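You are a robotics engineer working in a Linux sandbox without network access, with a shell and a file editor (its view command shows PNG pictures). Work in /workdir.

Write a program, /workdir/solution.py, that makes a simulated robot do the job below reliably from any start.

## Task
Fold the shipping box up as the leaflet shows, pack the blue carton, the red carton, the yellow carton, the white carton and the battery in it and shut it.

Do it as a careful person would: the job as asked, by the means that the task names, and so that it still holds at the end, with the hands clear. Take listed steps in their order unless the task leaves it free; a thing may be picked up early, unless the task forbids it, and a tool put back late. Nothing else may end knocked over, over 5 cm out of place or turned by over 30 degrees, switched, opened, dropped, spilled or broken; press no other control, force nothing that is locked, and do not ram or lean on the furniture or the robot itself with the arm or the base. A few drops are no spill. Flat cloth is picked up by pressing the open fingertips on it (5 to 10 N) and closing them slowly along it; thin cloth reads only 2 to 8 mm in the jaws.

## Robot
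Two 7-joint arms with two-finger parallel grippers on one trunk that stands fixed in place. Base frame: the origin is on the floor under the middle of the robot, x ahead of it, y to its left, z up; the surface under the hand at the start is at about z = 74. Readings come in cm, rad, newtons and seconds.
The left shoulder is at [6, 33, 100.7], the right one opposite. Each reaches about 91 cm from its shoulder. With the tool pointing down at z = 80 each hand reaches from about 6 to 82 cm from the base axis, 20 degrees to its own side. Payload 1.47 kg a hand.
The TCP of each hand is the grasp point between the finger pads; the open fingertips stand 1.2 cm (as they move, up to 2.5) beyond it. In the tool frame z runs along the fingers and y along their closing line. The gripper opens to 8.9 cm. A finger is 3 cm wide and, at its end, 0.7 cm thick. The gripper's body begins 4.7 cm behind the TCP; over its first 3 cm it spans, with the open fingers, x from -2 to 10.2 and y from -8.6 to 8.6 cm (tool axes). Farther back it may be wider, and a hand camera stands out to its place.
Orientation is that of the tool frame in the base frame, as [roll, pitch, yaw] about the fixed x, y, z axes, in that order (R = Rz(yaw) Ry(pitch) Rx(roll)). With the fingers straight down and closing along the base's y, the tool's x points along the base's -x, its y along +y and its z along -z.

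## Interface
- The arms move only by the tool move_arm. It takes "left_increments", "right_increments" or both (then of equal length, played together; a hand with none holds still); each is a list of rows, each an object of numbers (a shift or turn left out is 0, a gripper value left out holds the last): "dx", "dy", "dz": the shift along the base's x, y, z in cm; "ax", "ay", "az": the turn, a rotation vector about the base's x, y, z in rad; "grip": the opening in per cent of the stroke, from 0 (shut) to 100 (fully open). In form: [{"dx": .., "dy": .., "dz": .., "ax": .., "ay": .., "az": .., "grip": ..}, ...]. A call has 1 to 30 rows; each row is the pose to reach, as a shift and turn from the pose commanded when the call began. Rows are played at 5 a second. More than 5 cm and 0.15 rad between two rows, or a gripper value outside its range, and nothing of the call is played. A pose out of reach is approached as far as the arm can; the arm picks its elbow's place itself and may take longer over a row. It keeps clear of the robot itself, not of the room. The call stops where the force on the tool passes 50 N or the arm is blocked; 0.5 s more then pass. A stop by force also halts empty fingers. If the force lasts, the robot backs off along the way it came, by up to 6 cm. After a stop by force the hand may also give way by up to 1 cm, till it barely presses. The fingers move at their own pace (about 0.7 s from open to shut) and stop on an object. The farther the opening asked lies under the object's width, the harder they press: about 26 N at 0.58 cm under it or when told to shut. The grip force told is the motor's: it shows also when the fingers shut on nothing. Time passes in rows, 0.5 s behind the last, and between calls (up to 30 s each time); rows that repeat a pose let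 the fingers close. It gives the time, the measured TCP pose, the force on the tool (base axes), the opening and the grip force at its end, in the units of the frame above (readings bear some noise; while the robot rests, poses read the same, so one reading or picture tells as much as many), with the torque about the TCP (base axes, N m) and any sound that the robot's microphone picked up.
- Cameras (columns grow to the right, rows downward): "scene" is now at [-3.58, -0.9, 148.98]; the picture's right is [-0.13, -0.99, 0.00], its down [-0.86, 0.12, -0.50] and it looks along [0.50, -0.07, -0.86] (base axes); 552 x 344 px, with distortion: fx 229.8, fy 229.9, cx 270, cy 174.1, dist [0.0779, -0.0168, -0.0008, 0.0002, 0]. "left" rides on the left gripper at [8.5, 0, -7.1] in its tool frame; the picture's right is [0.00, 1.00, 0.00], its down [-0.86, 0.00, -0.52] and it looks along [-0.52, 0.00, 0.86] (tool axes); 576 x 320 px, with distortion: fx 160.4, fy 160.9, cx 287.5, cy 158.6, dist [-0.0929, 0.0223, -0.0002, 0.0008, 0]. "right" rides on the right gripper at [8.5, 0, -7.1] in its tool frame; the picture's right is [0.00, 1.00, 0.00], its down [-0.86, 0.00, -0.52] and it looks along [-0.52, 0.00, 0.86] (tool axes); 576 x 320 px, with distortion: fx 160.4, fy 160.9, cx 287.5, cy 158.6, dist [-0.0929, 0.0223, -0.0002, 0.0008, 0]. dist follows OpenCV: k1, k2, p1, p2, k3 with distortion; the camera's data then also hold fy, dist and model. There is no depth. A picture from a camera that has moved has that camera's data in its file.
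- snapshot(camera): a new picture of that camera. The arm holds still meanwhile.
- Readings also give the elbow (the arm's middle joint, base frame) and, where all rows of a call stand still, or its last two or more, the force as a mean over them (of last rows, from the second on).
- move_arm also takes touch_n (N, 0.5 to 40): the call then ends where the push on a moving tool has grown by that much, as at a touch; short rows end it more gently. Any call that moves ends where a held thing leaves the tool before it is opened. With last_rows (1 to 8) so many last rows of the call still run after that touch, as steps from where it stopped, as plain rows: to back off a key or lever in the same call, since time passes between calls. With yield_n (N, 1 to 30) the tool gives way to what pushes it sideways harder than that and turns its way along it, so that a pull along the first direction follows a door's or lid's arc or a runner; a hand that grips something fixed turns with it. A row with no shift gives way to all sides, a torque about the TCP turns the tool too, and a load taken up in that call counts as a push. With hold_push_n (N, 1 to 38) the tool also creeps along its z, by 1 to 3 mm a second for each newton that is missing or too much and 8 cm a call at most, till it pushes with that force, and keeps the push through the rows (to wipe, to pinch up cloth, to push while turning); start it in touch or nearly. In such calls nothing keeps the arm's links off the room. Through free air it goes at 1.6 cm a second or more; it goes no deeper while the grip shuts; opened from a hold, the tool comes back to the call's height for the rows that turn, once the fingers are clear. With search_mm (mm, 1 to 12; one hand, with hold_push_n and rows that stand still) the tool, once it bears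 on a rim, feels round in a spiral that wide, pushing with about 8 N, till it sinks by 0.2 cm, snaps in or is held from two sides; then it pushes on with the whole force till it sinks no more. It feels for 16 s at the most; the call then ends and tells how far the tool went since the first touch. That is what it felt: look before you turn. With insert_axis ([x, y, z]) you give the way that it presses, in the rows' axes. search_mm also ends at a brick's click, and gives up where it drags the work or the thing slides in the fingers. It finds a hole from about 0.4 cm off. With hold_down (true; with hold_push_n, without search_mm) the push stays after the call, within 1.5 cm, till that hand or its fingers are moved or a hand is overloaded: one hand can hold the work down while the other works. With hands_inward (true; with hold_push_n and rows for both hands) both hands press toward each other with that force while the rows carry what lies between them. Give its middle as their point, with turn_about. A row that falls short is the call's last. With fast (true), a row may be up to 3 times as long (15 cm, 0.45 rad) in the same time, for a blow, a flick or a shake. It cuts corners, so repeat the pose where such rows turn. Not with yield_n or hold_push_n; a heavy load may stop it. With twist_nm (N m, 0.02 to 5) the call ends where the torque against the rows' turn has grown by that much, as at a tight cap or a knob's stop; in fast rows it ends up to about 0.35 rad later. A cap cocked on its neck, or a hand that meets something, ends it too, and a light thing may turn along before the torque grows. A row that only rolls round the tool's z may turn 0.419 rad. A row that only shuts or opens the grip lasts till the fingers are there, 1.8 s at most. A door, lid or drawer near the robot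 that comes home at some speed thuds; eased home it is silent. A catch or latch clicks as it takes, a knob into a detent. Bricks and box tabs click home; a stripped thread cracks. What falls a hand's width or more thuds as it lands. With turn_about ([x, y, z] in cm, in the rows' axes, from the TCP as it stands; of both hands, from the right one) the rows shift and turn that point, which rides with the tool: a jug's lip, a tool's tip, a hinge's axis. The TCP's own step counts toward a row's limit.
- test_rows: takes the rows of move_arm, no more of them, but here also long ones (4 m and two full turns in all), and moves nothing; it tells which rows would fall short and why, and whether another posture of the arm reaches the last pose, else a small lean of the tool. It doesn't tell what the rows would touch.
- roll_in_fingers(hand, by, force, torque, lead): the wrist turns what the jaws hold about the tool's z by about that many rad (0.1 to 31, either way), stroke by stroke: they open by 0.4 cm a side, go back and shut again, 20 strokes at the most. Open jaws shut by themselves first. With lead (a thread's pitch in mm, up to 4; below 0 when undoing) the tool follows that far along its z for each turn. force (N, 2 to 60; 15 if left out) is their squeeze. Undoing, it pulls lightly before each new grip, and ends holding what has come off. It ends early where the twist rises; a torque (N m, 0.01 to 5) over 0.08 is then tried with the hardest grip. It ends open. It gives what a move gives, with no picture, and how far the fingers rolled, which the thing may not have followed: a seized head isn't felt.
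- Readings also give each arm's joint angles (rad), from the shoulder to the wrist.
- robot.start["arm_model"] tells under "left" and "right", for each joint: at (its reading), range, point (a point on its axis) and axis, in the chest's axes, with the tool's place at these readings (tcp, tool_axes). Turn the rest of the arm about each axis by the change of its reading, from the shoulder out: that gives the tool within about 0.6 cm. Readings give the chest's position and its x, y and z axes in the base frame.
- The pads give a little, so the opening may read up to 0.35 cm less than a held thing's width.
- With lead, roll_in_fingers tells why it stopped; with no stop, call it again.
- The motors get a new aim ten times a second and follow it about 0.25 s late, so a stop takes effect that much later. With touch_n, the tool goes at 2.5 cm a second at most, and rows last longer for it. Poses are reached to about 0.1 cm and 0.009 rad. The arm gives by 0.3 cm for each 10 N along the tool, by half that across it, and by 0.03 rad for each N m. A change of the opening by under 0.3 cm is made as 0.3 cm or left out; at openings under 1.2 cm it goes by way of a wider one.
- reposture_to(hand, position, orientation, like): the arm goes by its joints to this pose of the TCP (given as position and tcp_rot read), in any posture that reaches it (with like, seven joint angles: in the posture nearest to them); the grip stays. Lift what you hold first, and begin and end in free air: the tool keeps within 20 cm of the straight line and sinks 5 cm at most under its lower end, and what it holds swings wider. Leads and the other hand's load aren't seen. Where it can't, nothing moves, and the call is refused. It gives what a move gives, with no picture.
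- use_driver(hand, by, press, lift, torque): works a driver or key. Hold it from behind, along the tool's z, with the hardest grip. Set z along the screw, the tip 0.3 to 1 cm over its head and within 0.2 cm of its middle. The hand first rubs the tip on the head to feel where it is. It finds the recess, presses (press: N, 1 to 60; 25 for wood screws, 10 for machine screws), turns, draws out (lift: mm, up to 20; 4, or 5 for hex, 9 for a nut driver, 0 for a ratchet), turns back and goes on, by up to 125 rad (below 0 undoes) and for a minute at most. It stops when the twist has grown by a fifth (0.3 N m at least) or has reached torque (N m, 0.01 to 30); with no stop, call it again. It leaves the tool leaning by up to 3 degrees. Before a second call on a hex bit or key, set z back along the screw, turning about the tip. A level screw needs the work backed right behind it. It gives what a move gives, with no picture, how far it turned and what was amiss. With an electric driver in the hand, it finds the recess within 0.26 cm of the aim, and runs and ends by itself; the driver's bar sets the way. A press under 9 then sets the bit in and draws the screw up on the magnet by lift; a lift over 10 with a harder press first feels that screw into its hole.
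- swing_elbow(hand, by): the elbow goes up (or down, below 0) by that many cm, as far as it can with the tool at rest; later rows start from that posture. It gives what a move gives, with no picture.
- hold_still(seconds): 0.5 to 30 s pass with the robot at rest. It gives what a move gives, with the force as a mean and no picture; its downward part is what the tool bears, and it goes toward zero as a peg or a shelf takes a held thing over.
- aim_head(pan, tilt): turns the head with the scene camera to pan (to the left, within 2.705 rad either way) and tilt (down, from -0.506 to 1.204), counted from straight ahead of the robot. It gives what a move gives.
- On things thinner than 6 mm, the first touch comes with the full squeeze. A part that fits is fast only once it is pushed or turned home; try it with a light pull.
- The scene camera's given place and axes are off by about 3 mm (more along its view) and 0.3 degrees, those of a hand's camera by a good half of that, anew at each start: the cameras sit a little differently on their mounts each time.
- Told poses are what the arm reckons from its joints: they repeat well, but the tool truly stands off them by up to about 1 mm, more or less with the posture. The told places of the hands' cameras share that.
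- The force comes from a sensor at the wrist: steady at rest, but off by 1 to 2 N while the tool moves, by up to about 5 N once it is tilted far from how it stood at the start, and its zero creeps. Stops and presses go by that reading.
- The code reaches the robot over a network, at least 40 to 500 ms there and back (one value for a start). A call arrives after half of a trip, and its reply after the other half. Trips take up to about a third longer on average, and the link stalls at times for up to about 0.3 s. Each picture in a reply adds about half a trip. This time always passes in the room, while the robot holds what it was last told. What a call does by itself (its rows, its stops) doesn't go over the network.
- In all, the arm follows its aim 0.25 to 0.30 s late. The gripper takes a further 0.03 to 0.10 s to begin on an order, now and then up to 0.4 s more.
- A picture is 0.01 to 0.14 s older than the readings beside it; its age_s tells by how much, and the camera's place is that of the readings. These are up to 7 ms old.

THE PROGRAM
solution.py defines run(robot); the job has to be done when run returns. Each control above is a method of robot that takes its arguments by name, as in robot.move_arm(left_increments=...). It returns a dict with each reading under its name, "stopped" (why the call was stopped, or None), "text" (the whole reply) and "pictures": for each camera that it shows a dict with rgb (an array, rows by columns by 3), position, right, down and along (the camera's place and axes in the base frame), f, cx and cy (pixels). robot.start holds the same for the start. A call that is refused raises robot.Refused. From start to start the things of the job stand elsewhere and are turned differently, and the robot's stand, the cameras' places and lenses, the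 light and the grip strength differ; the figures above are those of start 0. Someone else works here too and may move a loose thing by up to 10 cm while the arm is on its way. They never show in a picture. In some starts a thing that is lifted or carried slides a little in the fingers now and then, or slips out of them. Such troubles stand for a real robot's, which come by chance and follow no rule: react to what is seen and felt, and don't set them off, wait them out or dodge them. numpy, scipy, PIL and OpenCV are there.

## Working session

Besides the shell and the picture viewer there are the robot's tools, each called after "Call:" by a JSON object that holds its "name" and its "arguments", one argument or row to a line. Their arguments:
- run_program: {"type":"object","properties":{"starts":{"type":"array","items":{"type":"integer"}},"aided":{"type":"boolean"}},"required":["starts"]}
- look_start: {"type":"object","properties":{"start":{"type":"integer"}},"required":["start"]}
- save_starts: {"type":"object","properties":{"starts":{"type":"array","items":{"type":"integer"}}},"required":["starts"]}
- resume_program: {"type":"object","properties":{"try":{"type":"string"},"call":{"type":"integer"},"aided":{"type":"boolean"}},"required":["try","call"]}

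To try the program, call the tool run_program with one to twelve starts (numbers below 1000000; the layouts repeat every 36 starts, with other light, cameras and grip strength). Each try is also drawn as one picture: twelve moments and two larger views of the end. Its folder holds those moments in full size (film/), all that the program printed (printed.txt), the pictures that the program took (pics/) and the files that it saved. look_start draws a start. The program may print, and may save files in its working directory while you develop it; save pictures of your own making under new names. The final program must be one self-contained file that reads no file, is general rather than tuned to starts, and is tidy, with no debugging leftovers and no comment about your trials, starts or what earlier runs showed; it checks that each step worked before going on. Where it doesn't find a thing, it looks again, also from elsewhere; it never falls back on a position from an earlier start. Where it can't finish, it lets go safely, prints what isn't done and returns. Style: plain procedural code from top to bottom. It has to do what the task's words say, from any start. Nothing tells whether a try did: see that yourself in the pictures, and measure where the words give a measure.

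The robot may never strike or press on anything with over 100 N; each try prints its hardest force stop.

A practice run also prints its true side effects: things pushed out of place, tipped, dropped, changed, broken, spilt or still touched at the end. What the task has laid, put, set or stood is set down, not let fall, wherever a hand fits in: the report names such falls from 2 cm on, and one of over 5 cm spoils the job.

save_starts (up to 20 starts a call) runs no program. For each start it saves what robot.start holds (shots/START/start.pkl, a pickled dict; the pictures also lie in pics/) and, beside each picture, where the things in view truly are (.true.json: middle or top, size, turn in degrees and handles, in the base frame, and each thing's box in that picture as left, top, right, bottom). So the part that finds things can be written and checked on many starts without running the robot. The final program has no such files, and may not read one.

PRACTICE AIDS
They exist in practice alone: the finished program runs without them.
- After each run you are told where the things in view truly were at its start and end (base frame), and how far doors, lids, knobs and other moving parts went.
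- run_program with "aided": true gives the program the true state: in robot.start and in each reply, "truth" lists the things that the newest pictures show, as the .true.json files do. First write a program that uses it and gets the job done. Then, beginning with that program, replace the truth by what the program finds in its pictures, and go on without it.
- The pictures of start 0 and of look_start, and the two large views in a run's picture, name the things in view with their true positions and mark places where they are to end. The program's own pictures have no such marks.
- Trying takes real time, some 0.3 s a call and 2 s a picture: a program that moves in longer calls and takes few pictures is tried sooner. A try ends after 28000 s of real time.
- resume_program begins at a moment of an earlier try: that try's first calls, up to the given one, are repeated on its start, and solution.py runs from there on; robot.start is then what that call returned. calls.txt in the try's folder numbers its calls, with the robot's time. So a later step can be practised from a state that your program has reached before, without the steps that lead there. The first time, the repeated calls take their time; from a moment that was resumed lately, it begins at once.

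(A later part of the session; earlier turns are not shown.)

```bash
cd /workdir; sed -n 855,1290p solution.py
```

```text
def brace(s, push=np.zeros(3)):
    """Brings the hand that bears on the box's floor to 27 N down and to the given level push on the card."""
    for _ in range(3):
        error = force(s) + push - 27 * Z
        if np.linalg.norm(error) < 3:
            return
        play({s: shifted(S.aim[s], error / 18)}, step=0.4)


def hold_floor(s):
    """Pins the box to the table with the shut fingers, leaning away from the other hand."""
    rotation = lean(90 * s, 25)
    play({s: [tip((1.5, 1.8 * s, z), rotation) for z in (10, 7)]})
    play({s: tip((1.5, 1.8 * s, -0.3), rotation)}, touch=8)
    if tip_place(s)[2] > 0.9:
        raise Snag("something lies under the holding hand")
    brace(s)


def hold_side(s):
    """Grips a side wall and holds it upright."""
    upright, inward = lean(), lean(-90 * s, 1.5)
    play({s: [tip((2.5, 9.8 * s, z), upright, 4.6) for z in (10, 6)]})
    if play({s: tip((2.5, 9.8 * s, 3.5), upright, 4.6)}, touch=6):
        raise Snag("the fingers missed the side wall")
    play({s: [tip((2.5, 9.7 * s, z), upright, 4) for z in (2, 1)]
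          + [tip((2.5, 9.15 * s, z), inward, gap) for z, gap in ((0.9, 0.8), (0.9, 0), (0.9, 0), (0.55, 0))]})
    if not 0.1 < reading(s, "finger_gap") < 0.7:
        raise Snag("the side wall is not between the fingers")


def hold_front(s, depth=1.9):
    """Grips the finished front wall, leaning away from the other hand."""
    rotation = lean(90 * s, 25, -90 * s)
    grip = np.array([-6.8, 4.5 * s, depth])
    play({s: [tip(grip - back * rotation[:, 2], rotation, 2.6) for back in (9, 6.5 - depth)]})
    if play({s: tip(grip, rotation, 2.6)}, touch=6):
        raise Snag("the fingers missed the front wall")
    play({s: [tip(grip, rotation, gap) for gap in (1.4, 0, 0)]})
    if not 0.6 < reading(s, "finger_gap") < 1.4:
        raise Snag("the front wall is not between the fingers")


def take_hold(s, hold):
    """Sees to it that hand s holds the box in the given way and that the other hand has looked where the box is."""
    for _ in range(3):
        if S.holder == (s, hold):
            return
        if S.holder:
            let_go()
            look_at_box()
        before = S.box[:2]
        S.holder = s, hold
        hold(s)
        look_at_box()
        if np.hypot(*np.subtract(S.box[:2], before)) > 1.5:
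            let_go()
    raise Snag("the box does not stay put")


def let_go():
    """Takes the holding hand off the box."""
    if S.holder:
        s, hold = S.holder
        S.holder = None
        opened = with_gap(S.aim[s], 0 if hold is hold_floor else 2.6)
        play({s: [opened, opened, shifted(opened, 2 * Z), shifted(opened, 8 * Z)]})
        park(s)


def box_path(*places):
    """The holding hand's poses that take the box through these places (x, y, yaw, tilt)."""
    position, rotation, gap = S.aim[S.holder[0]]
    origin, axes = frame(*S.box)
    frames = [frame(*place) for place in places]
    return [(o + a @ axes.T @ (position - origin), a @ axes.T @ rotation, gap) for o, a in frames]


def move_box(x, y, yaw, tilt=0.0):
    goal = np.array([x, y, yaw, tilt])
    count = int(np.abs((goal - S.box) / [1.2, 1.2, 4, 4]).max()) + 1
    play({S.holder[0]: box_path(*np.linspace(S.box, goal, count + 1)[1:])})
    note_box(goal)


def item_outline(name):
    """Points round the foot of an item, in the base frame."""
    x, y, yaw, size = S.items[name]
    return np.array([[x, y, TABLE] + level(yaw) * i * size[0] / 2 + level(yaw + 90) * j * size[1] / 2
                     for i in (-1, -0.5, 0, 0.5, 1) for j in (-1, 1)])


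def loose_outlines():
    loose = [item_outline(name) for name in S.items if not in_box(name)]
    return np.vstack(loose) if loose else np.full((1, 3), 1e3)


def open_spots(shifts):
    """The places, among these shifts, that the box can be slid to and turned at without touching anything."""
    here, things = np.array(S.box[:2]), loose_outlines()[:, :2]
    room = min(13.2, np.linalg.norm(things - here, axis=1).min())
    spots = [here]
    for shift in shifts:
        way = here + np.linspace(0, 1, 8)[:, None] * shift
        in_lane = abs((way[-1] - S.blank[:2]) @ level(S.blank[2] + 90)[:2]) < 10
        if in_lane and way[-1, 0] > S.table_front + 10 and np.linalg.norm(way[:, None] - things, axis=2).min() >= room:
            spots.append(way[-1])
    return spots


def spots_around():
    return open_spots([np.array([i, j]) for i in range(-12, 13) for j in range(-12, 13) if np.hypot(i, j) <= 12])


def awkwardness(spot):
    """How far a place of the box lies from where both hands work best."""
    return np.hypot(1.5 * (spot[0] - 43), spot[1])


def handy_spot():
    return min(spots_around(), key=awkwardness)


def near_place():
    """A place nearer the robot that the box gets to by sliding along its own length, its flat lid on free table."""
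    spots = open_spots([-level(S.box[2])[:2] * way for way in np.arange(2, 10.1, 0.5)])
    return *min(spots, key=lambda spot: abs(spot[0] - 45)), S.box[2]


def draw_near(place):
    take_hold(RIGHT, hold_front)
    move_box(*place)


# ---------------------------------------------------------------- folding

def lift_side(s):
    """Raises the edge of a side that lies flat: one pad pushes on the edge and takes it up by friction."""
    def at(out, z, tilt=6):
        return tip((0, s * (9.15 + out), z), lean(90 * s, tilt), 6, s * V)

    brace(-s, 4 * s * V)
    # The finger comes down over the card and goes out over the edge, so that it cannot land on a thing beside it.
    play({s: [at(3.3, z) for z in (9, 3, 1.5)] + [at(3.8, 0.9)]})
    unloaded = force(s)[2]
    play({s: [at(6.5, 0.9)] + [at(5.5, z) for z in (0.7, 0.2, -0.15, -0.35)]}, step=1)
    table = -0.35 + np.clip((force(s)[2] - unloaded) / 28, 0, 0.6)
    play({s: [at(4.85, table - 0.3)] + [at(4.1, table - press) for press in (0.35, 0.25, 0.15, 0.1, 0.1)]}, step=1)
    squeeze = 0.75 + np.clip((12 - s * force(s)[1]) / 12, -0.5, 0.6)

    def rising(angle):
        """The pad keeps a little under the edge's arc, leans in under the card and eases its push."""
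        out = 4.85 * cosd(angle) - squeeze * np.interp(angle, [10, 30, 50, 72], [1, 0.9, 0.6, 0.45])
        z = table + 4.85 * sind(angle) - np.interp(angle, [0, 25, 50, 72], [0.1, 0.45, 0.4, 0.2])
        return at(out, z, min(33, 6 + 0.6 * angle))

    play({s: [rising(angle) for angle in np.r_[0, 0, 1:15:2, 16:53:4]]})
    lifted = s * force(s)[1] > 1.2
    play({s: [rising(angle) for angle in (57, 62, 67, 72)]})
    play({s: shifted(S.aim[s], 2.5 * s * V + 0.5 * Z)}, step=1)
    if not lifted:
        raise Snag("the edge slid off the finger")


def fold_side(s):
    """Stands a side wall up.  It is bent far over and held there, since the crease springs back."""
    take_hold(-s, hold_floor)
    if S.fold[f"{HAND[s]} side"] < 22:
        lift_side(s)
    rotation = lean(90 * s, 33)

    def at(angle):
        height = max(0.6, 0.15 + 3.8 * sind(angle) - 0.5 * cosd(angle))
        return tip((0, s * (9.15 + 3.8 * cosd(angle) + 0.5 * sind(angle)), height), rotation)

    play({s: [tip((0, 16.8 * s, 4.5), rotation), tip((0, 15 * s, 1.7), rotation), tip((0, 14.3 * s, 0.7), rotation)]
          + [at(angle) for angle in np.linspace(15, 151, 15)]}, step=2.5)
    wait(6)
    play({s: [at(angle) for angle in (139, 127, 114, 100, 90, 80, 70)] + [tip((0, 14 * s, 9), rotation)]}, step=2.5)
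    S.fold[f"{HAND[s]} side"] = 82


def fold_ear(s, end):
    """Swings an ear (end -1: front, +1: back) into the box and pinches it toward its side wall to set the crease."""
    take_hold(-s, hold_floor if end < 0 else hold_front)
    inner = -s * V
    wall = 9.2 + 2.5 * cosd(min(90, S.fold[f"{HAND[s]} side"]))

    def at(angle, z=2.6, aside=0):
        u = 8.32 + 4.2 * cosd(angle) + 0.15 * sind(angle)
        v = wall - 4.2 * sind(angle) + 0.15 * cosd(angle) + (0.9 if angle < 90 else 0) + aside
        return tip((end * u, s * v, z), lean(180, max(0, 12 * end * cosd(min(angle, 90)))), 6.5, inner)

    def pinch(gap, z=2.6):
        return tip((end * 1.6, s * (9.3 - gap), z), lean(), gap, inner)

    play({s: [at(0, 9, 1.6), at(0, 6, 1.6)]})
    if play({s: at(0, aside=1.6)}, touch=6):
        raise Snag("a finger came down on something")
    play({s: [at(angle) for angle in np.linspace(0, 115, 12)] + [pinch(4.5), pinch(3), pinch(1.7)]}, step=2.5)
    wait(3)
    # The ear slips off the inner finger while the outer one still backs the side wall.
    play({s: [pinch(3.6), shifted(pinch(4), -2.4 * end * U)]
          + [shifted(pinch(4, z), 1.2 * s * V - 2.4 * end * U) for z in (2.6, 9)]}, step=2.5)
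    S.fold[f"{HAND[s]} {'front' if end < 0 else 'back'} ear"] = 96


def top_hinge(wall, top=0):
    """The crease between the wall's top and the inner wall, with the front wall and its top at these angles."""
    return np.array([-7.15, 0, 0.15]) + 4.82 * slope(180 - wall) + 0.69 * slope(180 - wall - top)


def at_front(s, point, tilt, gap=0.0, finger=None):
    """Jaws across the front wall, the wrist tilted toward the robot by that much and a little off the other hand."""
    rotation = turn(V, -tilt) @ lean(90 * s, 12, 90 * s)
    return tip(point + 1.2 * s * V + 0.3 * slope(90 + tilt), rotation, gap, finger)


def lift_front(s):
    """Raises the front wall by its free edge.  If it lies flat, the box is tipped back to get a pad under that."""
    take_hold(-s, hold_side)
    place, start = S.box[:3], S.fold["front wall"] + (S.fold["wall top"] + S.fold["inner wall"]) / 2

    def at(angle, radius=10.1):
        tilt, edge = min(18, 90 - angle) - S.box[3], np.array([-7.15, 0, 0.15]) + radius * slope(180 - angle)
        return at_front(s, edge - 2.2 * slope(90 + tilt), tilt, 8.5, -U)

    if start < 25:
        move_box(*place, -10)
        play({s: [shifted(at(start - 8, 13), 8 * Z), at(start - 8, 13)]})
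        play({s: [at(angle) for angle in np.linspace(start - 8, 25, 9)]}, step=1)
        tilts, lifting = np.linspace(-10, 0, 6)[1:], []
        lowering = box_path(*[(*place, tilt) for tilt in tilts])
        for tilt, angle in zip(tilts, np.linspace(30, 50, 5)):
            S.box = *place, tilt
            lifting.append(at(angle))
        play({s: lifting, -s: lowering})
    else:
        start = min(start, 60) - 10
        play({s: [shifted(at(start, 13), 8 * Z), at(start, 13)] + [at(angle) for angle in np.linspace(start, 50, 6)]})
    play({s: [at(angle) for angle in (56, 62, 68, 74)] + [at(80, 9.8), at(86, 9.6)]})
    crease_inner_wall(s)


def crease_inner_wall(s):
    """Grips the raised inner wall and takes the front wall down again under it, which sets the crease between them."""
    def at(wall, bend, gap=0, up=0):
        point = top_hinge(wall) + (1.7 + up) * slope(180 - wall - bend)
        return at_front(s, point, 90 - wall - bend, gap, -U if gap > 3 else None)

    play({s: [at(86, 0, gap) for gap in (8.5, 3.1, 0.8, 0, 0)]})
    if not 0.1 < reading(s, "finger_gap") < 0.7:
        raise Snag("the inner wall is not between the fingers")
    play({s: [at(*angles) for angles in np.linspace((86, 0), (30, 62), 9)]})
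    wait(1)
    play({s: [at(*angles) for angles in np.linspace((30, 62), (42, 28), 5)] + [at(42, 28, 3), at(42, 28, 3, 6)]})
    S.fold.update({"front wall": 40, "wall top": 1, "inner wall": 25})


def pinch_front(s, tilt):
    """Shut fingers on the doubled front wall, the outer one at the same place whatever the tilt."""
    return with_gap(at_front(s, np.array([-7.3, 0, 1.9]), tilt, 0.96 + max(0, tilt) / 30, -U), 0)


def shear_front(s):
    """Rocks the shut fingers, which takes the inner wall down along the ears and so turns the wall's top over."""
    play({s: [pinch_front(s, tilt) for tilt in (-3, -6, -9, -9, -5, 0, 0)]})


def fold_front(s):
    """Pushes the front wall upright, rolls its inner half over the ears and presses the tabs into the floor."""
    take_hold(-s, hold_side)
    start = min(S.fold["front wall"], 88), S.fold["wall top"] + S.fold["inner wall"]

    def on_inner_wall(wall, bend, tilt, off=0.0):
        """Where the tip of the inner finger's pad is when that finger bears on the inner wall."""
        angle = wall + bend - 90
        return (top_hinge(wall, np.interp(bend, [45, 95, 130, 165], [10, 50, 50, 20])) + 3.2 * slope(90 - angle)
                + (0.15 + off + max(0, 0.7 * cosd(angle + tilt))) * slope(180 - angle))

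    def push(wall, bend, off=0.0):
        tilt = np.interp(bend, [50, 80], [18, 4])
        return at_front(s, on_inner_wall(wall, bend, tilt, off), tilt)

    def roll(bend):
        """The inner finger takes the inner wall round, and the outer one comes down behind the front wall."""
        tilt = np.interp(bend, [125, 160], [4, 17])
        point = on_inner_wall(np.interp(bend, [80, 100, 140, 165], [89, 87, 87, 89]), bend, tilt)
        behind = np.interp(bend, [105, 120, 145, 165], [-9, -7.9, -7.8, -7.5])
        return at_front(s, point, tilt, (point[0] - behind) / cosd(tilt), U)

    def prop(wall, tilt=24, gap=8.5, off=0.0):
        """The outer finger's pad bears on the front wall, just under its top."""
        return at_front(s, np.array([-7.3 - off, 0, 0.15]) + 4.8 * slope(180 - wall), tilt, gap, -U)

    if start[1] < 68:
        # An open finger folds when it is pushed from behind, so the fingers stay shut until they press straight down.
        upright = 89, max(45, start[1])
        way = np.r_[np.linspace(start, upright, 9), np.linspace(upright, (89, 80), 6)[1:]]
        play({s: [shifted(push(*start, 2), 6 * Z), push(*start, 2)] + [push(*angles) for angles in way]})
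        play({s: roll(80)}, step=0.3)
        play({s: [roll(bend) for bend in range(85, 116, 5)]})
    else:
        # An inner wall that is bent over already would only fold further under a push.
        play({s: [shifted(prop(start[0], off=2), 8 * Z), prop(start[0], off=2)]
              + [prop(wall) for wall in np.linspace(start[0], 89, 10)]})
        play({s: [prop(89, 38), prop(89, 38, 4.2), prop(89, 20, 3.9), roll(115)]}, step=0.6)
    for last in (135, 150, 165):
        # The free ear may stick under the inner wall; easing off and coming again lets it slide home.
        play({s: [roll(bend) for bend in range(last - 15, last + 1, 5)]})
        for _ in range(3):
            if np.linalg.norm(force(s)) > (last - 90) / 3:
                play({s: [roll(last - back) for back in (8, 16, 24, 16, 8, 0)]})
        if np.linalg.norm(force(s)) > 32:
            raise Snag("the inner wall jams")
    play({s: [pinch_front(s, tilt) for tilt in (17, 17, 17, 14, 11, 8, 5, 2, 0, 0)]})
    for _ in range(2):
        if reading(s, "finger_gap") > 1.05:
            shear_front(s)
    if not 0.7 < reading(s, "finger_gap") < 1.25:
        raise Snag("the inner wall is not down against the front wall")
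    seat_tabs(s)


def seat_tabs(s):
    """While hand s pinches the doubled front wall, the other presses on its top until both tabs click home."""
    other, pinch = -s, S.aim[s]
    rotation = lean(90 * other, 35)
    opened = with_gap(S.aim[other], 3.1)
    S.holder = None
    play({other: [opened, shifted(opened, 8 * Z), tip((-3, 8.5 * other, 10), rotation)]
          + [tip((-6.6, 6.5 * other, z), rotation) for z in (8, 6.5, 5.8, 5.4)]})
    for _ in range(12):
        lack = 36 - np.linalg.norm(force(other))
        if locked():
            break
        if lack > 3:
            play({other: shifted(S.aim[other], -min(0.4, lack / 45) * Z)}, step=0.2)
        else:
            shear_front(s)
    play({s: shifted(pinch, -0.8 * Z)}, step=0.2)
    play({s: [with_gap(shifted(pinch, z * Z), gap) for z, gap in ((-0.5, 1.3), (-0.5, 1.3), (0, 3.1), (8, 3.1))]})
    play({other: [tip((-6.6, 6.5 * other, z), rotation) for z in (4.8, 5.6, 9)]})


def lid_hinge(wall):
    """The crease between the back wall, at this angle, and the lid."""
    return np.array([7.15, 0, 0.15]) + 4.8 * slope(wall)


def raise_back(s):
    """Tips the box so that a finger gets under the lid, sets it down again and pushes the back wall upright."""
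    take_hold(-s, hold_front)
    move_box(*S.box[:3], 20)
    move_box(*handy_spot(), -20 * -s, 20)
    flat = (*S.box[:3], 0.0)
    lowering = box_path(*[(*flat[:3], tilt) for tilt in (15, 10, 5, 0)])
    S.box = flat

    def at(angle):
        tilt = np.interp(angle, [36, 60], [50, 72])
        height = 0.15 + 11.3 * sind(angle) - (2.3 * cosd(tilt) + 1.1) / sind(tilt)
        return tip((8.75 + 11.3 * cosd(angle), 10.5 * s, height), lean(90 * s, tilt))

    play({s: [tip((17.5, 20 * s, 11), lean(90 * s, 50)), tip((17.5, 16 * s, 4.5), lean(90 * s, 50)), at(34)]}, step=3)
    play({s: [at(angle) for angle in (34, 36, 40, 45)], -s: lowering})
    play({s: [at(angle) for angle in np.linspace(50, 97, 9)]})
    wait(4)
    play({s: [at(angle) for angle in np.linspace(90, 50, 5)] + [tip((16, 19 * s, 10), lean(90 * s, 65))]})
    S.fold["back wall"] = 42


def in_plane(out, along, skew, flip):
    """Tool rotation that lies in a panel's plane and comes in from its edge `out`, skewed toward `along`."""
    z = -(cosd(skew) * out + sind(skew) * along)
    x = flip * (sind(skew) * out - cosd(skew) * along)
    return np.array([x, np.cross(z, x), z]).T


def crease(s, at, first, last, rest):
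    """Grips a panel of the lid by its faces, bends it from the first angle to the last and eases it back to rest."""
    play({s: [at(first, 7, 10), at(first, 7), at(first, 0.8), at(first), at(first)]})
    if not 0.1 < reading(s, "finger_gap") < 1.2:
        play({s: [at(first, 7), at(first, 7, 10)]})
        raise Snag("the card is not between the fingers")
    play({s: [at(angle) for angle in np.linspace(first, last, int((last - first) / 7.5) + 2)[1:]]})
    wait(2)
    play({s: [at(angle) for angle in np.linspace(last, rest, 5)[1:]] + [at(rest, 3), at(rest, 3, 8)]})


def fold_flap(s):
    take_hold(-s, hold_front)
    face_lid(s)
    lid = S.fold["back wall"] + S.fold["lid"]
    hinge = lid_hinge(S.fold["back wall"]) + 13.3 * slope(lid) + 5.2 * s * V

    def at(angle, gap=0, back=0):
        rotation = in_plane(s * V, slope(lid + angle), 30, 1)
        return tip(hinge + 2.1 * slope(lid + angle) - back * rotation[:, 2], rotation, gap)

    crease(s, at, max(15, S.fold["lid flap"]), 112, 62)
    S.fold["lid flap"] = 63


def fold_wing(s):
    take_hold(-s, hold_front)
    face_lid(s)
    lid = S.fold["back wall"] + S.fold["lid"]
    hinge = lid_hinge(S.fold["back wall"]) + 8.6 * slope(lid) + 8.76 * s * V

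    def at(angle, gap=0, back=0):
        out = s * V * cosd(angle) + slope(lid + 90) * sind(angle)
        rotation = in_plane(out, slope(lid), 20, -1)
        return tip(hinge + 1.3 * out - back * rotation[:, 2], rotation, gap)

    crease(s, at, max(20, S.fold[f"{HAND[s]} lid wing"]), 104, 58)
    S.fold[f"{HAND[s]} lid wing"] = 58


def face_lid(s):
    """Turns the box so that the lid comes within easy reach of hand s."""
    if abs(S.box[2] - 20 * s) > 8:
        move_box(*handy_spot(), 20 * s)
        look_at_box()


# ---------------------------------------------------------------- packing

def hand_points(pose):
    """Points on the outside of the fingers, the gripper, its camera and the wrist, in the base frame."""
    position, rotation, gap = pose
    finger = ((0, 0), (0, 0.7), (2, 0), (2, 1.2), (3.5, 1.3), (5, 2.8), (6, 3.7), (7.5, 4.2), (9, 4.2))
    points = [(x, side * (gap / 2 + out), -back) for back, out in finger for x in (-1.45, 0, 1.45) for side in (-1, 1)]
    points += [(x, y, -7.2) for x in (-3, 0, 3) for y in (-4, -2, 0, 2, 4)]
    points += [(x, y, z) for x, z in ((5, -8), (7.3, -7.5), (9.3, -8.5), (11.2, -10), (10, -13)) for y in (-3, 0, 3)]
    points += [(5 * cosd(a), 5 * sind(a), -back) for a in range(0, 360, 45) for back in (13, 18, 24, 30)]
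```

```bash
cd /workdir; sed -n '1290,$p' solution.py
```

```text
    points += [(5 * cosd(a), 5 * sind(a), -back) for a in range(0, 360, 45) for back in (13, 18, 24, 30)]
    return position + fingertip(rotation, gap) + np.array(points) @ rotation.T


def grip_pose(point, camera, tilt, gap, back=0.0):
    """Fingers round a thing that stands at a point (base frame), leaning away from the camera's bearing."""
    rotation = lean(camera + 180, tilt, camera)
    fingers = point + Z * (0.5 + 1.1 * sind(tilt)) - back * rotation[:, 2]
    return fingers - fingertip(rotation, gap), rotation, gap


def unwound(s, point, camera):
    """The camera's bearing counted so that it stays within the wrist's range, and how far it turns the wrist."""
    outward = bearing(point - shoulder(s))
    return outward + wrap(camera - outward), abs(wrap(camera - outward))


def choose_grip(s, name, heights):
    """The easiest grip on an item that the arm reaches without touching anything else."""
    x, y, yaw, size = S.items[name]
    point, options = np.array([x, y, TABLE + ground(x, y)]), []
    for skew in (0, -15, 15, -30, 30) + ((-75, 75, 90) if size[0] < 6.5 else ()):
        lengthwise = abs(skew) > 45
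        width = size[0] if lengthwise else size[1]
        off = abs(wrap(skew, 90))
        span = width * cosd(off) + size[1] * sind(off) if lengthwise else (width + 2.9 * sind(off)) / cosd(off)
        for slack in (2.0, 1.0):
            gap = min(span + slack, STROKE - 0.1)
            for flip in (0, 180):
                camera, winding = unwound(s, point, yaw + skew + flip)
                for tilt in (0, 14, 28, 42) if winding < 135 else ():
                    pose = grip_pose(point, camera, tilt, gap)
                    direct = not lengthwise and tilt < 30
                    cost = (off / 15 + tilt / 14 + winding / 120 + (2 - slack) + 5 * (not direct)
                            + 5 * max(0, overreach(s, pose)) + 4 * collisions(heights, hand_points(pose)))
                    options.append((cost, SimpleNamespace(point=point, camera=camera, tilt=tilt, gap=gap, width=width,
                                                          direct=direct)))
    return min(options, key=lambda option: option[0])[1]


def swing(start, end, tilt, gap, back=0.0):
    """Way points from one (point, camera bearing) to another, turning the wrist the way the bearings say."""
    count = int(abs(end[1] - start[1]) / 45) + 1
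    return [grip_pose(start[0] + (end[0] - start[0]) * k, start[1] + (end[1] - start[1]) * k, tilt, gap, back)
            for k in np.arange(1, count + 1) / count]


def camera_bearing(s):
    return unwound(s, S.aim[s][0], bearing(S.aim[s][1][:, 0]))[0]


def pick(s, name, grip):
    """Closes the fingers on an item, after a last look from just above it."""
    point = np.array([*S.items[name][:2], grip.point[2]])
    start = S.aim[s][0] * [1, 1, 0] + Z * (TABLE + 16), camera_bearing(s)
    above = point + 15 * Z - level(grip.camera) * 6 * sind(grip.tilt)
    play({s: swing(start, (above, grip.camera), grip.tilt, grip.gap)
          + [grip_pose(point, grip.camera, grip.tilt, grip.gap, 6)]})
    yaw = S.items[name][2]
    if not look_at_item(s, name):
        S.items.pop(name, None)
        S.ruled_out[name].append(point[:2])
        raise Snag(f"the {name} is not under the hand")
    if distance_to(name, point) > 1.5 or abs(wrap(S.items[name][2] - yaw, 180)) > 20:
        raise Snag(f"the {name} has moved")
    grip.point = np.array([*S.items[name][:2], point[2]])
    grip.camera += wrap(S.items[name][2] - yaw, 180)
    play({s: [grip_pose(grip.point, grip.camera, grip.tilt, grip.gap, back) for back in (5, 3)]})
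    if play({s: grip_pose(grip.point, grip.camera, grip.tilt, grip.gap)}, touch=5):
        # The item may lie on another one: it is then gripped at the height that the fingers have got to.
        grip.point[2] = TABLE + tip_place(s)[2] - 0.2
    near = grip_pose(grip.point, grip.camera, grip.tilt, grip.width + 0.3)
    play({s: [near, with_gap(near, 0), with_gap(near, 0)]}, step=0.1)
    if not ITEMS[name][0][2] - 0.5 < reading(s, "finger_gap") < grip.width + 0.5:
        play({s: [with_gap(near, grip.gap)] * 2})
        raise Snag(f"the {name} is not between the fingers")
    grip.width = reading(s, "finger_gap")


def carry(s, grip, goal, camera):
    """Takes the gripped item round the lid and over the walls to a point, and sets it down there."""
    start, end = to_box(grip.point), to_box(goal)
    side = np.sign(start[1]) if abs(start[1]) > 6 else s
    corners = []
    if start[0] > 4 and abs(start[1]) < 21 and np.abs(start[:2]).max() > 10:
        corners.append((start[0], 21 * side, 0))
    if start[0] > 4 and np.abs(start[:2]).max() > 10 and abs(end[1]) < 10:
        corners.append((2, 21 * side, 0))
    way = [grip.point] + [to_base(corner) for corner in corners]
    if not corners:
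        way.append((grip.point + goal) / 2)
    clear = 7.2 * Z
    poses = [grip_pose(grip.point + Z, grip.camera, grip.tilt, grip.width)]
    poses += [grip_pose(point + clear, grip.camera, grip.tilt, grip.width) for point in way]
    poses += swing((way[-1] + clear, grip.camera), (goal + clear, camera), grip.tilt, grip.width)
    poses = [with_gap(pose, 0) for pose in poses]
    try:
        play({s: poses}, carrying=True)
        lower(s, grip, goal, camera)
    except Snag:
        if reading(s, "finger_gap") > 1:
            # An item that is still between the fingers goes back to where it lay, by the way it came.
            nearest = 1 + np.argmin([np.linalg.norm(pose[0] - S.aim[s][0]) for pose in poses[1:]])
            play({s: poses[nearest:0:-1]}, carrying=True)
            lower(s, grip, grip.point, grip.camera)
            release(s)
        raise
    release(s)


def lower(s, grip, goal, camera):
    """Lowers the gripped item until it touches the ground."""
    if reading(s, "finger_gap") < 1:
        raise Snag("the item has slipped from the fingers")
    for height, step in ((3, 1.5), (-0.05, 0.4)):
        if play({s: with_gap(grip_pose(goal + height * Z, camera, grip.tilt, grip.width), 0)}, step, 3, carrying=True):
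            break
    if tip_place(s)[2] > goal[2] - TABLE + 1.9 + 1.1 * sind(grip.tilt):
        raise Snag("the item does not go down at its place")


def release(s):
    position, rotation, gap = with_gap(S.aim[s], reading(s, "finger_gap") + 0.7)
    play({s: [(position - back * rotation[:, 2], rotation, gap) for back in (0, 0, 2, 8)]})


def free_spot(s, grip, heights):
    """A bare place on the table, well within reach, where an item can be set down to be gripped anew."""
    spots = [grip.point + (i, j, 0) for i in range(-20, 21, 2) for j in range(-20, 21, 2)]

    def cost(point):
        upright = grip_pose(point, 0, 0, 0)
        beside = abs(to_box(point)[1]) < 17 or to_box(point)[1] * s < 0
        return (np.linalg.norm(point - grip.point) / 10 + max(0, overreach(s, upright) + 2) + 10 * beside
                + 10 * (point[0] < S.table_front + 6) + max(0, 9 - elbow_room(heights, point)))

    return min(spots, key=cost) * [1, 1, 0] + TABLE * Z


def in_place(name):
    """Whether an item lies in the box where it leaves room for the others."""
    if not stowed(name):
        return False
    _, place, direction = ITEMS[name]
    x, y, yaw, _ = S.items[name]
    off = np.abs(to_box((x, y, TABLE))[:2] - place) / ((1.2, 0.7) if direction == 0 else (0.7, 1.2))
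    return off.max() < 1 and abs(wrap(yaw - S.box[2] - direction, 180)) < 12


def stowed(name):
    """Whether an item lies in the box and out of the way of the lid's wings and flap."""
    if not in_box(name):
        return False
    u, v, _ = to_box(item_outline(name)).T
    return u.min() > -5.7 and u.max() < 7.3 and np.abs(v).max() < 8.4


def clearance(place, points):
    """How far points on the table lie from the box and from under its open lid."""
    origin, axes = frame(*place)
    u, v, _ = ((points - origin) @ axes).T
    return np.hypot(np.maximum(np.abs(u - 7.3) - 14.7, 0), np.maximum(np.abs(v) - np.where(u > 8, 11, 9.4), 0)).min()


def packing_place():
    """Where both hands reach into the box and it leaves room round the items that are still to be packed."""
    things = loose_outlines()

    def cost(place):
        far = max(overreach(s, grip_pose(frame(*place)[0] + 5 * level(place[2]), 0, 0, 0)) for s in HAND)
        return awkwardness(place) / 10 + abs(place[2]) / 15 + max(0, 7 - clearance(place, things)) + 3 * max(0, far)

    return min(((*spot, yaw) for spot in spots_around() for yaw in range(-40, 41, 5)), key=cost)


def hold_packed(s):
    hold_front(s, 3.2)


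def lies_at(place):
    return np.hypot(place[0] - S.box[0], place[1] - S.box[1]) < 2 and abs(place[2] - S.box[2]) < 6


def slide_box(place):
    take_hold(RIGHT, hold_packed if any(map(in_box, ITEMS)) else hold_front)
    move_box(*place)
    let_go()


def pack_next():
    """One go at bringing the next item to its place.  An item that has given trouble lets the others go first."""
    name = min((name for name in ITEMS if not in_place(name) or name in S.let_fall), key=lambda name: S.goes[name] // 3)
    S.goes[name] += 1
    find_items()
    if name not in S.items:
        S.ruled_out[name].clear()
        raise Snag(f"the {name} is nowhere to be seen")
    if not in_box(name) and clearance(S.box, item_outline(name)) < 3 and not lies_at(packing_place()):
        slide_box(packing_place())
        return
    point = np.array([*S.items[name][:2], TABLE])
    v = to_box(point)[1]
    s = int(np.sign(v)) if abs(v) > 10 else LEFT if point[1] > S.box[1] else RIGHT
    if in_box(name):
        s = RIGHT if ITEMS[name][1][1] < 0 or name == "yellow carton" else LEFT
    watch(s, point)
    look_at_item(s, name)
    if distance_to(name, point) > 4:
        S.ruled_out[name].append(point[:2])
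        raise Snag(f"the {name} is not where it was thought to be")
    if in_place(name) and name not in S.let_fall:
        return
    heights = height_map(name)
    grip = choose_grip(s, name, heights)
    pick(s, name, grip)
    if grip.direct:
        _, place, direction = ITEMS[name]
        goal = to_base((*place, 0.3))
        camera = unwound(s, goal, S.box[2] - s * direction)[0]
    else:
        goal = free_spot(s, grip, heights)
        camera = unwound(s, goal, S.box[2] - 90 * s if grip.tilt < 30 else grip.camera)[0]
    del S.items[name]
    S.let_fall.add(name)
    carry(s, grip, goal, camera)
    S.let_fall.remove(name)
    S.items[name] = (goal[0], goal[1], camera + (90 if grip.width > 4 else 0), ITEMS[name][0])
    if not look_at_item(s, name):
        S.items.pop(name, None)
        raise Snag(f"the {name} is not where it was set down")


# ---------------------------------------------------------------- shutting

def cradle(s, wall, lid, out, ahead, gap, back=0.0, shift=(0, 0, 0)):
    """Half-open fingers straddling the crease between lid and wing: one behind the lid, one outside the wing."""
    wrist = np.array([0, sind(35) * s, cosd(35)])
    y = np.array([-0.6, 0.66 * s, -0.46])
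    y -= wrist * (y @ wrist)
    y /= np.linalg.norm(y)
    x = np.cross(y, wrist) * np.sign(np.cross(y, wrist)[0])
    rotation = np.array([x, np.cross(x, wrist), -wrist]).T
    wing = lid_hinge(wall) + 9.5 * slope(wall + lid) + ahead * slope(wall + lid + 90) + (8.76 + out) * s * V + shift
    return tip(wing + 1.45 * x - gap / 2 * y + back * wrist, rotation, gap)


def shut_wings():
    """Both hands raise the lid, squeeze its wings in and lower them between the side walls."""
    def both(path, step=4.0):
        play({s: path(s) for s in HAND}, step)

    def sag(lid):
        return np.interp(lid, [15, 55], [0, -0.4]), 0, np.interp(lid, [0, 8, 25, 50], [0, -0.25, -0.25, 0])

    start = S.fold["back wall"] + S.fold["lid"] - 9
    both(lambda s: [cradle(s, start, 0, 1.7, 0, 3, back) for back in (9, 0)])
    both(lambda s: [cradle(s, wall, 0, 1.7, 1.65 * (wall - start) / (90 - start), 3)
                    for wall in np.linspace(start, 90, 7)[1:]], 2)
    both(lambda s: [cradle(s, 90, 2, *squeeze) for squeeze in
                    ((1.0, 1.75, 3.2), (0.5, 2.1, 3.8), (-0.1, 2.4, 4.2), (-0.4, 2.4, 4.2))])
    for angles in ((8, 14, 20), (26, 32, 38), (44, 50, 56, 62)):
        both(lambda s: [cradle(s, 90, lid, -0.4, 2.4, 4.2, shift=sag(lid)) for lid in angles])
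        if max(np.linalg.norm(force(s)) for s in HAND) > 12:
            both(lambda s: [cradle(s, 90, lid, 1.0, 2.4, 4.2) for lid in (angles[0], angles[0] / 2, 0)])
            raise Snag("a wing stands on a wall")
    both(lambda s: [cradle(s, 90, 62, 1.0, 2.4, 4.2, back, sag(62)) for back in (0, 10)])
    S.fold.update({"back wall": 90, "lid": 57, "left lid wing": 90, "right lid wing": 90})


def tuck_flap(s):
    """Bends the flap in behind the front wall and presses the lid home, while the other hand backs the box."""
    other, camera, v = -s, -90 * s, 2.5 * s
    backing, start = lean(90 * other, 25), S.fold["back wall"] + S.fold["lid"] - 90

    def on_flap(lid, flap, radius, up=0):
        point = lid_hinge(90) + 13.3 * slope(90 + lid) + radius * slope(90 + lid + flap) + 0.15 * slope(lid + flap)
        return tip(point + v * V + up * Z, lean(180, 30, camera), 3.4, -U)

    play({other: [tip(point, backing) for point in ((11, 12 * other, 14), (11, 4 * other, 7), (10.5, 2 * other, 3),
                                                    (8.5, 2 * other, 3))],
          s: [on_flap(start, 45, 3, 8)] + [on_flap(start, 45, 3, 5)] * 3})
    play({s: [on_flap(start, *bend) for bend in ((45, 3), (65, 3), (80, 2.8), (95, 2.6), (105, 2.5), (112, 2.5))]
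          + [on_flap(lid, 112, 2.4) for lid in np.linspace(start, 75, 6)[1:]]})
    u = tip_place(s, U)[0]

    def on_lid(z, tilt=0, gap=5.6):
        return tip((u, v, z), lean(180, tilt, camera), gap, U)

    play({s: [on_lid(7.1, 24, 3.8), on_lid(6.7, 15, 4.4), on_lid(6.2, 8, 5.2), on_lid(5.6)]})
    for z in (5.2, 4.9, 4.75):
        play({s: on_lid(z)}, step=0.2)
        if force(s)[2] > 6:
            break
    wait(2)
    play({s: on_lid(10), other: tip((11, 2 * other, 3), backing)})
    play({other: tip((11, 6 * other, 11), backing)})
    S.fold.update({"lid": 90, "lid flap": 90})


# ---------------------------------------------------------------- the job

def attempt(what, action, done, *creases, goes=5):
    """Does a step until a look at the box, and at the creases that the step bends, shows that it has worked."""
    for _ in range(goes):
        if done():
            return
        try:
            action()
            park(*free_hands())
            look_at_box(*creases)
        except (Snag, S.robot.Refused) as snag:
            print(f"{what}: {snag}")
            recover(creases)
    if not done():
        raise Stuck(what)


def recover(creases):
    """Gets both hands clear and takes a fresh look, from farther out if the first one fails."""
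    for aside in (0, 6):
        try:
            back_off()
            park(LEFT, RIGHT)
            play({s: shifted(park_pose(s), aside * (s * V + Z)) for s in HAND})
            look_at_box(*creases)
            return
        except (Snag, S.robot.Refused) as snag:
            print(f"looking again: {snag}")


def back_off():
    """Opens the fingers and draws the hands back along their own axes, the holding hand last."""
    last, S.holder = S.holder[0] if S.holder else RIGHT, None
    for s in (-last, last):
        for _ in range(3):
            position, rotation, _ = S.aim[s]
            gap = reading(s, "finger_gap")
            gap = min(STROKE, gap + 2) if gap > 0.1 else 0
            way = np.clip(TABLE + 18 - position[2], 0, 9)
            try:
                play({s: [(position, rotation, gap)] * 2 + [(position - way * rotation[:, 2], rotation, gap)]}, step=2)
                break
            except Snag:
                continue
    S.box = *S.box[:3], 0.0


def folded(panel, angle):
    return lambda: S.fold[panel] > angle


def strain_at_front(s):
    """How hard it is for hand s to work the front wall, camera outward, while the other hand holds its side."""
    winding = unwound(s, to_base((0, 0, 0)), S.box[2] + 90 * s)[1]
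    return winding + 20 * max(0, overreach(-s, tip((2.5, -9.15 * s, 1), lean())) + 2)


def fold(panel, action, angle):
    attempt(f"folding the {panel}", action, folded(panel, angle), [panel])


def fold_box():
    first, front = min(HAND, key=strain_at_front), FRONT[:3]
    for s in (first, -first):
        fold(f"{HAND[s]} side", lambda: fold_side(s), 66)
    for s in (-first, first):
        fold(f"{HAND[s]} front ear", lambda: fold_ear(s, -1), 72)
    attempt("raising the front wall", lambda: lift_front(first), folded("inner wall", 12), front)
    attempt("locking the front wall", lambda: fold_front(first), locked, front)
    place = near_place()
    attempt("drawing the box near", lambda: draw_near(place), lambda: lies_at(place))
    for s in (LEFT, RIGHT):
        fold(f"{HAND[s]} back ear", lambda: fold_ear(s, 1), 72)
    fold("back wall", lambda: raise_back(RIGHT), 30)
    fold("lid flap", lambda: fold_flap(RIGHT), 45)
    for s in (RIGHT, LEFT):
        fold(f"{HAND[s]} lid wing", lambda: fold_wing(s), 42)


def pack_box():
    place = packing_place()
    attempt("placing the box for packing", lambda: slide_box(place), lambda: lies_at(place) and not S.holder)
    attempt("packing the items", pack_next,
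            lambda: all(stowed(name) and (name not in S.let_fall or S.goes[name] > 4) for name in ITEMS), goes=24)


def shut_box():
    place = (*handy_spot(), 0)
    attempt("squaring the box", lambda: slide_box(place),
            lambda: abs(S.box[2]) < 8 and awkwardness(S.box) < awkwardness(place) + 3)
    lid, wings = ["back wall", "lid"], [[f"{side} lid wing"] for side in HAND.values()]
    attempt("lowering the wings into the box", shut_wings, folded("lid", 40), lid, *wings)
    attempt("tucking in the flap", lambda: tuck_flap(LEFT), lambda: S.fold["lid"] > 82 and S.fold["lid flap"] > 70,
            ["lid", "lid flap"])


def begin(robot):
    S.robot, S.reply = robot, robot.start
    S.aim = {s: (*measured(s), min(STROKE, reading(s, "finger_gap"))) for s in HAND}
    S.holder, S.clicks = None, 0
    S.items, S.ruled_out, S.let_fall, S.goes = {}, {name: [] for name in ITEMS}, set(), dict.fromkeys(ITEMS, 0)
    S.box, S.fold, S.blank = (MAP_X.mean(), MAP_Y.mean(), 0.0, 0.0), dict.fromkeys(PANELS, 0.0), None
    S.mount, S.mat_colour = dict.fromkeys(("scene", *HAND.values())), {}
    S.table_front, S.mat_edge, S.free = -np.inf, -np.inf, np.zeros((len(LEVELS), *MAP_X.shape), bool)


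def run(robot):
    begin(robot)
    to_do = ["folding the box", "packing it", "shutting it"]
    try:
        attempt("finding the blank", survey, lambda: S.blank is not None)
        for phase in (fold_box, pack_box, shut_box):
            phase()
            to_do.pop(0)
        print("Done: the box is folded, packed and shut.")
    except Stuck as step:
        recover([])
        missing = [name for name in ITEMS if not stowed(name)]
        print(f"Gave up at {step}.  Not done: {', '.join(to_do)}.  Not in the box: {', '.join(missing) or 'nothing'}.")
```

Call:
{"name": "run_program", "arguments": {
  "starts": [324,325,326,327,328,329,330,331,332,333,334,335]
}}

```text
start 324: the program ran to its end; ended at 738 s after 344 calls; force stops 0; side effects: none; picture: runs/089_start324/film.png
truly, at the start (base frame, cm): shipping box middle [49.6, -0.7, 74.1], turned -110.0 degrees; carton middle [34.0, -27.5, 75.0], turned 50.0 degrees; shipping box inside top [49.8, -0.8, 74.3], turned -110.0 degrees; carton middle [34.1, 25.7, 75.0], turned 94.0 degrees; carton middle [39.5, -17.0, 74.9], turned -122.0 degrees; carton middle [69.1, 29.6, 75.0], turned 41.0 degrees; battery middle [63.7, 18.6, 74.8], turned -58.0 degrees; polish bottle middle [39.2, 37.0, 78.4], turned -90.0 degrees; shipping box left front ear middle [44.4, 13.5, 74.1], turned to -0.0 degrees (shut 90.0, open 0.0); shipping box right side middle [45.7, -11.6, 74.1], turned to 0.0 degrees (shut 90.0, open 0.0); shipping box right front ear middle [36.5, -8.3, 74.1], turned to -0.0 degrees (shut 90.0, open 0.0); shipping box right back ear middle [54.6, -14.8, 74.1], turned to 0.0 degrees (shut 90.0, open 0.0); oil bottle middle [39.2, 43.5, 77.8], turned -90.0 degrees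; shipping box left side middle [53.6, 10.2, 74.1], turned to 0.0 degrees (shut 90.0, open 0.0); pick tin middle [32.2, 40.5, 75.4], turned -90.0 degrees; shipping box inner wall middle [35.5, 4.4, 74.1], turned to 0.0 degrees (shut 90.0, open 0.0)
truly, at the end (base frame, cm): shipping box inside top [42.1, 0.0, 74.3], turned -90.0 degrees; shipping box right lid wing middle [42.1, -8.8, 76.9], turned to 87.8 degrees (shut 90.0, open 0.0); shipping box left lid wing middle [42.2, 8.7, 76.9], turned to 87.8 degrees (shut 90.0, open 0.0); shipping box right side middle [41.9, -9.2, 76.6], turned to 90.1 degrees (shut 90.0, open 0.0); shipping box left side middle [42.0, 9.1, 76.6], turned to 90.0 degrees (shut 90.0, open 0.0); polish bottle middle [39.2, 37.0, 78.4], turned -90.0 degrees; shipping box lid middle [42.4, 0.0, 78.8], turned to 91.0 degrees (shut 90.0, open 0.0); shipping box wall top middle [35.1, 0.0, 79.0], turned to 75.7 degrees (shut 90.0, open 0.0); shipping box back wall middle [49.1, -0.1, 76.6], turned to 90.7 degrees (shut 90.0, open 0.0); shipping box inner wall middle [35.5, 0.0, 76.8], turned to 103.2 degrees (shut 90.0, open 0.0); shipping box lid flap middle [35.8, 0.0, 76.6], turned to 89.4 degrees (shut 90.0, open 0.0); oil bottle middle [39.2, 43.5, 77.8], turned -90.0 degrees; shipping box front wall middle [34.8, 0.0, 76.6], turned to 89.6 degrees (shut 90.0, open 0.0); pick tin middle [32.2, 40.5, 75.4], turned -90.0 degrees; duster middle [54.8, 41.1, 76.0], its own corners [[48.4, 48.3, 76.8], [53.5, 40.3, 74.1], [51.8, 35.9, 75.9], [60.0, 49.0, 74.1]], 26% lying open; lube bottle middle [39.2, 49.5, 77.0], turned -90.0 degrees
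truly, parts that move: shipping box left front ear turns from 90 (shut) to 0 (open) degrees: -0 at the start, -8.5 to 166.4 on the way, 89.6 at the end; shipping box right side turns from 90 (shut) to 0 (open) degrees: 0 at the start, 0 to 140.6 on the way, 90.1 at the end; shipping box right front ear turns from 90 (shut) to 0 (open) degrees: -0 at the start, -12.6 to 166.7 on the way, 89.6 at the end; shipping box right back ear turns from 90 (shut) to 0 (open) degrees: 0 at the start, -12.6 to 165.5 on the way, 95.4 at the end; shipping box left side turns from 90 (shut) to 0 (open) degrees: 0 at the start, 0 to 138.6 on the way, 90 at the end; shipping box inner wall turns from 90 (shut) to 0 (open) degrees: 0 at the start, 0 to 124 on the way, 103.2 at the end; shipping box left back ear turns from 90 (shut) to 0 (open) degrees: 0 at the start, -8.5 to 166.3 on the way, 95.5 at the end; shipping box front wall turns from 90 (shut) to 0 (open) degrees: -0 at the start, -0 to 91.3 on the way, 89.6 at the end
Done: the box is folded, packed and shut.

start 325: the program ran to its end; ended at 627 s after 330 calls; force stops 0; side effects: none; picture: runs/089_start325/film.png
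truly, at the start (base frame, cm): shipping box middle [39.2, -0.3, 74.1], turned -75.0 degrees; carton middle [61.1, -28.6, 75.0], turned -139.0 degrees; shipping box inside top [39.4, -0.3, 74.3], turned -75.0 degrees; carton middle [34.1, 17.8, 75.0], turned 42.0 degrees; carton middle [45.3, -27.7, 74.9], turned -95.0 degrees; carton middle [63.1, 23.3, 75.0], turned -21.0 degrees; battery middle [55.0, 22.0, 74.8], turned -170.0 degrees; polish bottle middle [39.2, 32.0, 78.4], turned -90.0 degrees; oil bottle middle [39.2, 38.5, 77.8], turned -90.0 degrees; duster middle [54.8, 36.1, 76.0], its own corners [[48.4, 43.3, 76.8], [53.5, 35.3, 74.1], [51.8, 30.9, 75.9], [60.0, 44.0, 74.1]], 26% lying open; shipping box left back ear middle [45.4, 13.3, 74.1], turned to 0.0 degrees (shut 90.0, open 0.0); shipping box right side middle [42.2, -11.5, 74.1], turned to 0.0 degrees (shut 90.0, open 0.0); shipping box left lid wing middle [54.8, 14.7, 74.1], turned to 0.0 degrees (shut 90.0, open 0.0); pick tin middle [32.2, 35.5, 75.4], turned -90.0 degrees; shipping box right front ear middle [32.8, -14.0, 74.1], turned to -0.0 degrees (shut 90.0, open 0.0); shipping box right back ear middle [51.4, -9.0, 74.1], turned to 0.0 degrees (shut 90.0, open 0.0)
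truly, at the end (base frame, cm): shipping box inside top [43.2, -1.1, 74.3], turned -91.0 degrees; polish bottle middle [39.2, 32.0, 78.4], turned -90.0 degrees; shipping box right lid wing middle [43.1, -9.9, 77.0], turned to 87.8 degrees (shut 90.0, open 0.0); shipping box left lid wing middle [43.4, 7.7, 77.0], turned to 87.8 degrees (shut 90.0, open 0.0); shipping box right side middle [42.9, -10.3, 76.6], turned to 89.8 degrees (shut 90.0, open 0.0); shipping box left side middle [43.2, 8.0, 76.6], turned to 90.1 degrees (shut 90.0, open 0.0); oil bottle middle [39.2, 38.5, 77.8], turned -90.0 degrees; shipping box lid middle [43.5, -1.1, 78.8], turned to 90.7 degrees (shut 90.0, open 0.0); pick tin middle [32.2, 35.5, 75.4], turned -90.0 degrees; duster middle [54.8, 36.1, 76.0], its own corners [[48.4, 43.3, 76.8], [53.5, 35.3, 74.1], [51.8, 30.9, 75.9], [60.0, 44.0, 74.1]], 26% lying open; shipping box wall top middle [36.2, -1.0, 79.0], turned to 78.7 degrees (shut 90.0, open 0.0); shipping box back wall middle [50.2, -1.2, 76.6], turned to 90.7 degrees (shut 90.0, open 0.0); shipping box inner wall middle [36.6, -1.0, 76.7], turned to 100.3 degrees (shut 90.0, open 0.0); shipping box front wall middle [35.9, -1.0, 76.6], turned to 89.5 degrees (shut 90.0, open 0.0); lube bottle middle [39.2, 44.5, 77.0], turned -90.0 degrees; fret eraser middle [32.2, 43.5, 75.5], turned 0.0 degrees
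truly, parts that move: shipping box left back ear turns from 90 (shut) to 0 (open) degrees: 0 at the start, -13.3 to 166.7 on the way, 95.1 at the end; shipping box right side turns from 90 (shut) to 0 (open) degrees: 0 at the start, 0 to 140.2 on the way, 89.8 at the end; shipping box left lid wing turns from 90 (shut) to 0 (open) degrees: 0 at the start, 0 to 103.3 on the way, 87.8 at the end; shipping box right front ear turns from 90 (shut) to 0 (open) degrees: -0 at the start, -11.8 to 166.5 on the way, 89.6 at the end; shipping box right back ear turns from 90 (shut) to 0 (open) degrees: 0 at the start, -11.8 to 167.3 on the way, 95.4 at the end; shipping box left side turns from 90 (shut) to 0 (open) degrees: 0 at the start, 0 to 140.9 on the way, 90.1 at the end; shipping box left front ear turns from 90 (shut) to 0 (open) degrees: -0 at the start, -13.3 to 168.1 on the way, 89.6 at the end; shipping box back wall turns from 90 (shut) to 0 (open) degrees: -0 at the start, -1.9 to 90.7 on the way, 90.7 at the end
Done: the box is folded, packed and shut.

start 326: the program ran to its end; ended at 695 s after 382 calls; force stops 0; side effects: none; picture: runs/089_start326/film.png
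truly, at the start (base frame, cm): shipping box middle [40.9, -1.1, 74.1], turned -62.0 degrees; carton middle [32.0, -26.2, 75.0], turned -22.0 degrees; shipping box inside top [41.0, -1.0, 74.3], turned -62.0 degrees; carton middle [44.5, 21.5, 75.0], turned 92.0 degrees; carton middle [69.6, -11.1, 74.9], turned -23.0 degrees; carton middle [59.2, 27.4, 75.0], turned 130.0 degrees; battery middle [31.7, 31.3, 74.8], turned 120.0 degrees; shipping box right side middle [46.3, -11.3, 74.1], turned to 0.0 degrees (shut 90.0, open 0.0); shipping box right front ear middle [37.7, -15.9, 74.1], turned to -0.0 degrees (shut 90.0, open 0.0); polish bottle middle [39.2, 37.0, 78.4], turned -90.0 degrees; shipping box left lid wing middle [52.6, 17.0, 74.1], turned to 0.0 degrees (shut 90.0, open 0.0); shipping box left back ear middle [43.9, 13.5, 74.1], turned to 0.0 degrees (shut 90.0, open 0.0); shipping box right back ear middle [54.7, -6.8, 74.1], turned to 0.0 degrees (shut 90.0, open 0.0); shipping box front wall middle [32.4, -5.6, 74.1], turned to -0.0 degrees (shut 90.0, open 0.0); shipping box wall top middle [30.0, -6.9, 74.1], turned to -0.0 degrees (shut 90.0, open 0.0); shipping box inner wall middle [27.6, -8.2, 74.1], turned to -0.0 degrees (shut 90.0, open 0.0)
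truly, at the end (base frame, cm): shipping box inside top [42.3, 0.0, 74.3], turned -90.0 degrees; shipping box right lid wing middle [42.3, -8.8, 77.0], turned to 87.8 degrees (shut 90.0, open 0.0); shipping box left lid wing middle [42.4, 8.8, 77.0], turned to 87.9 degrees (shut 90.0, open 0.0); shipping box right side middle [42.1, -9.2, 76.6], turned to 89.8 degrees (shut 90.0, open 0.0); shipping box left side middle [42.2, 9.1, 76.6], turned to 90.2 degrees (shut 90.0, open 0.0); polish bottle middle [39.2, 37.0, 78.4], turned -90.0 degrees; shipping box lid middle [42.6, 0.0, 78.8], turned to 90.3 degrees (shut 90.0, open 0.0); shipping box wall top middle [35.3, 0.0, 79.0], turned to 75.4 degrees (shut 90.0, open 0.0); shipping box lid flap middle [36.0, 0.0, 76.8], turned to 90.1 degrees (shut 90.0, open 0.0); shipping box inner wall middle [35.7, 0.0, 76.8], turned to 103.5 degrees (shut 90.0, open 0.0); shipping box back wall middle [49.3, 0.0, 76.6], turned to 90.7 degrees (shut 90.0, open 0.0); oil bottle middle [39.2, 43.5, 77.8], turned -90.0 degrees; shipping box front wall middle [35.0, 0.0, 76.6], turned to 89.6 degrees (shut 90.0, open 0.0); pick tin middle [32.2, 40.5, 75.4], turned -90.0 degrees; duster middle [54.8, 41.1, 76.0], its own corners [[48.4, 48.3, 76.8], [53.5, 40.3, 74.1], [51.8, 35.9, 75.9], [60.0, 49.0, 74.1]], 26% lying open; lube bottle middle [39.2, 49.5, 77.0], turned -90.0 degrees
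truly, parts that move: shipping box right side turns from 90 (shut) to 0 (open) degrees: 0 at the start, 0 to 139.7 on the way, 89.8 at the end; shipping box right front ear turns from 90 (shut) to 0 (open) degrees: -0 at the start, -10.7 to 166.7 on the way, 89.6 at the end; shipping box left lid wing turns from 90 (shut) to 0 (open) degrees: 0 at the start, 0 to 103.7 on the way, 87.9 at the end; shipping box left back ear turns from 90 (shut) to 0 (open) degrees: 0 at the start, -14.6 to 165.5 on the way, 95.2 at the end; shipping box right back ear turns from 90 (shut) to 0 (open) degrees: 0 at the start, -10.7 to 167.2 on the way, 95.1 at the end; shipping box front wall turns from 90 (shut) to 0 (open) degrees: -0 at the start, -0 to 91.1 on the way, 89.6 at the end; shipping box wall top turns from 90 (shut) to 0 (open) degrees: -0 at the start, -0 to 85.4 on the way, 75.4 at the end; shipping box inner wall turns from 90 (shut) to 0 (open) degrees: -0 at the start, -0 to 127.4 on the way, 103.5 at the end
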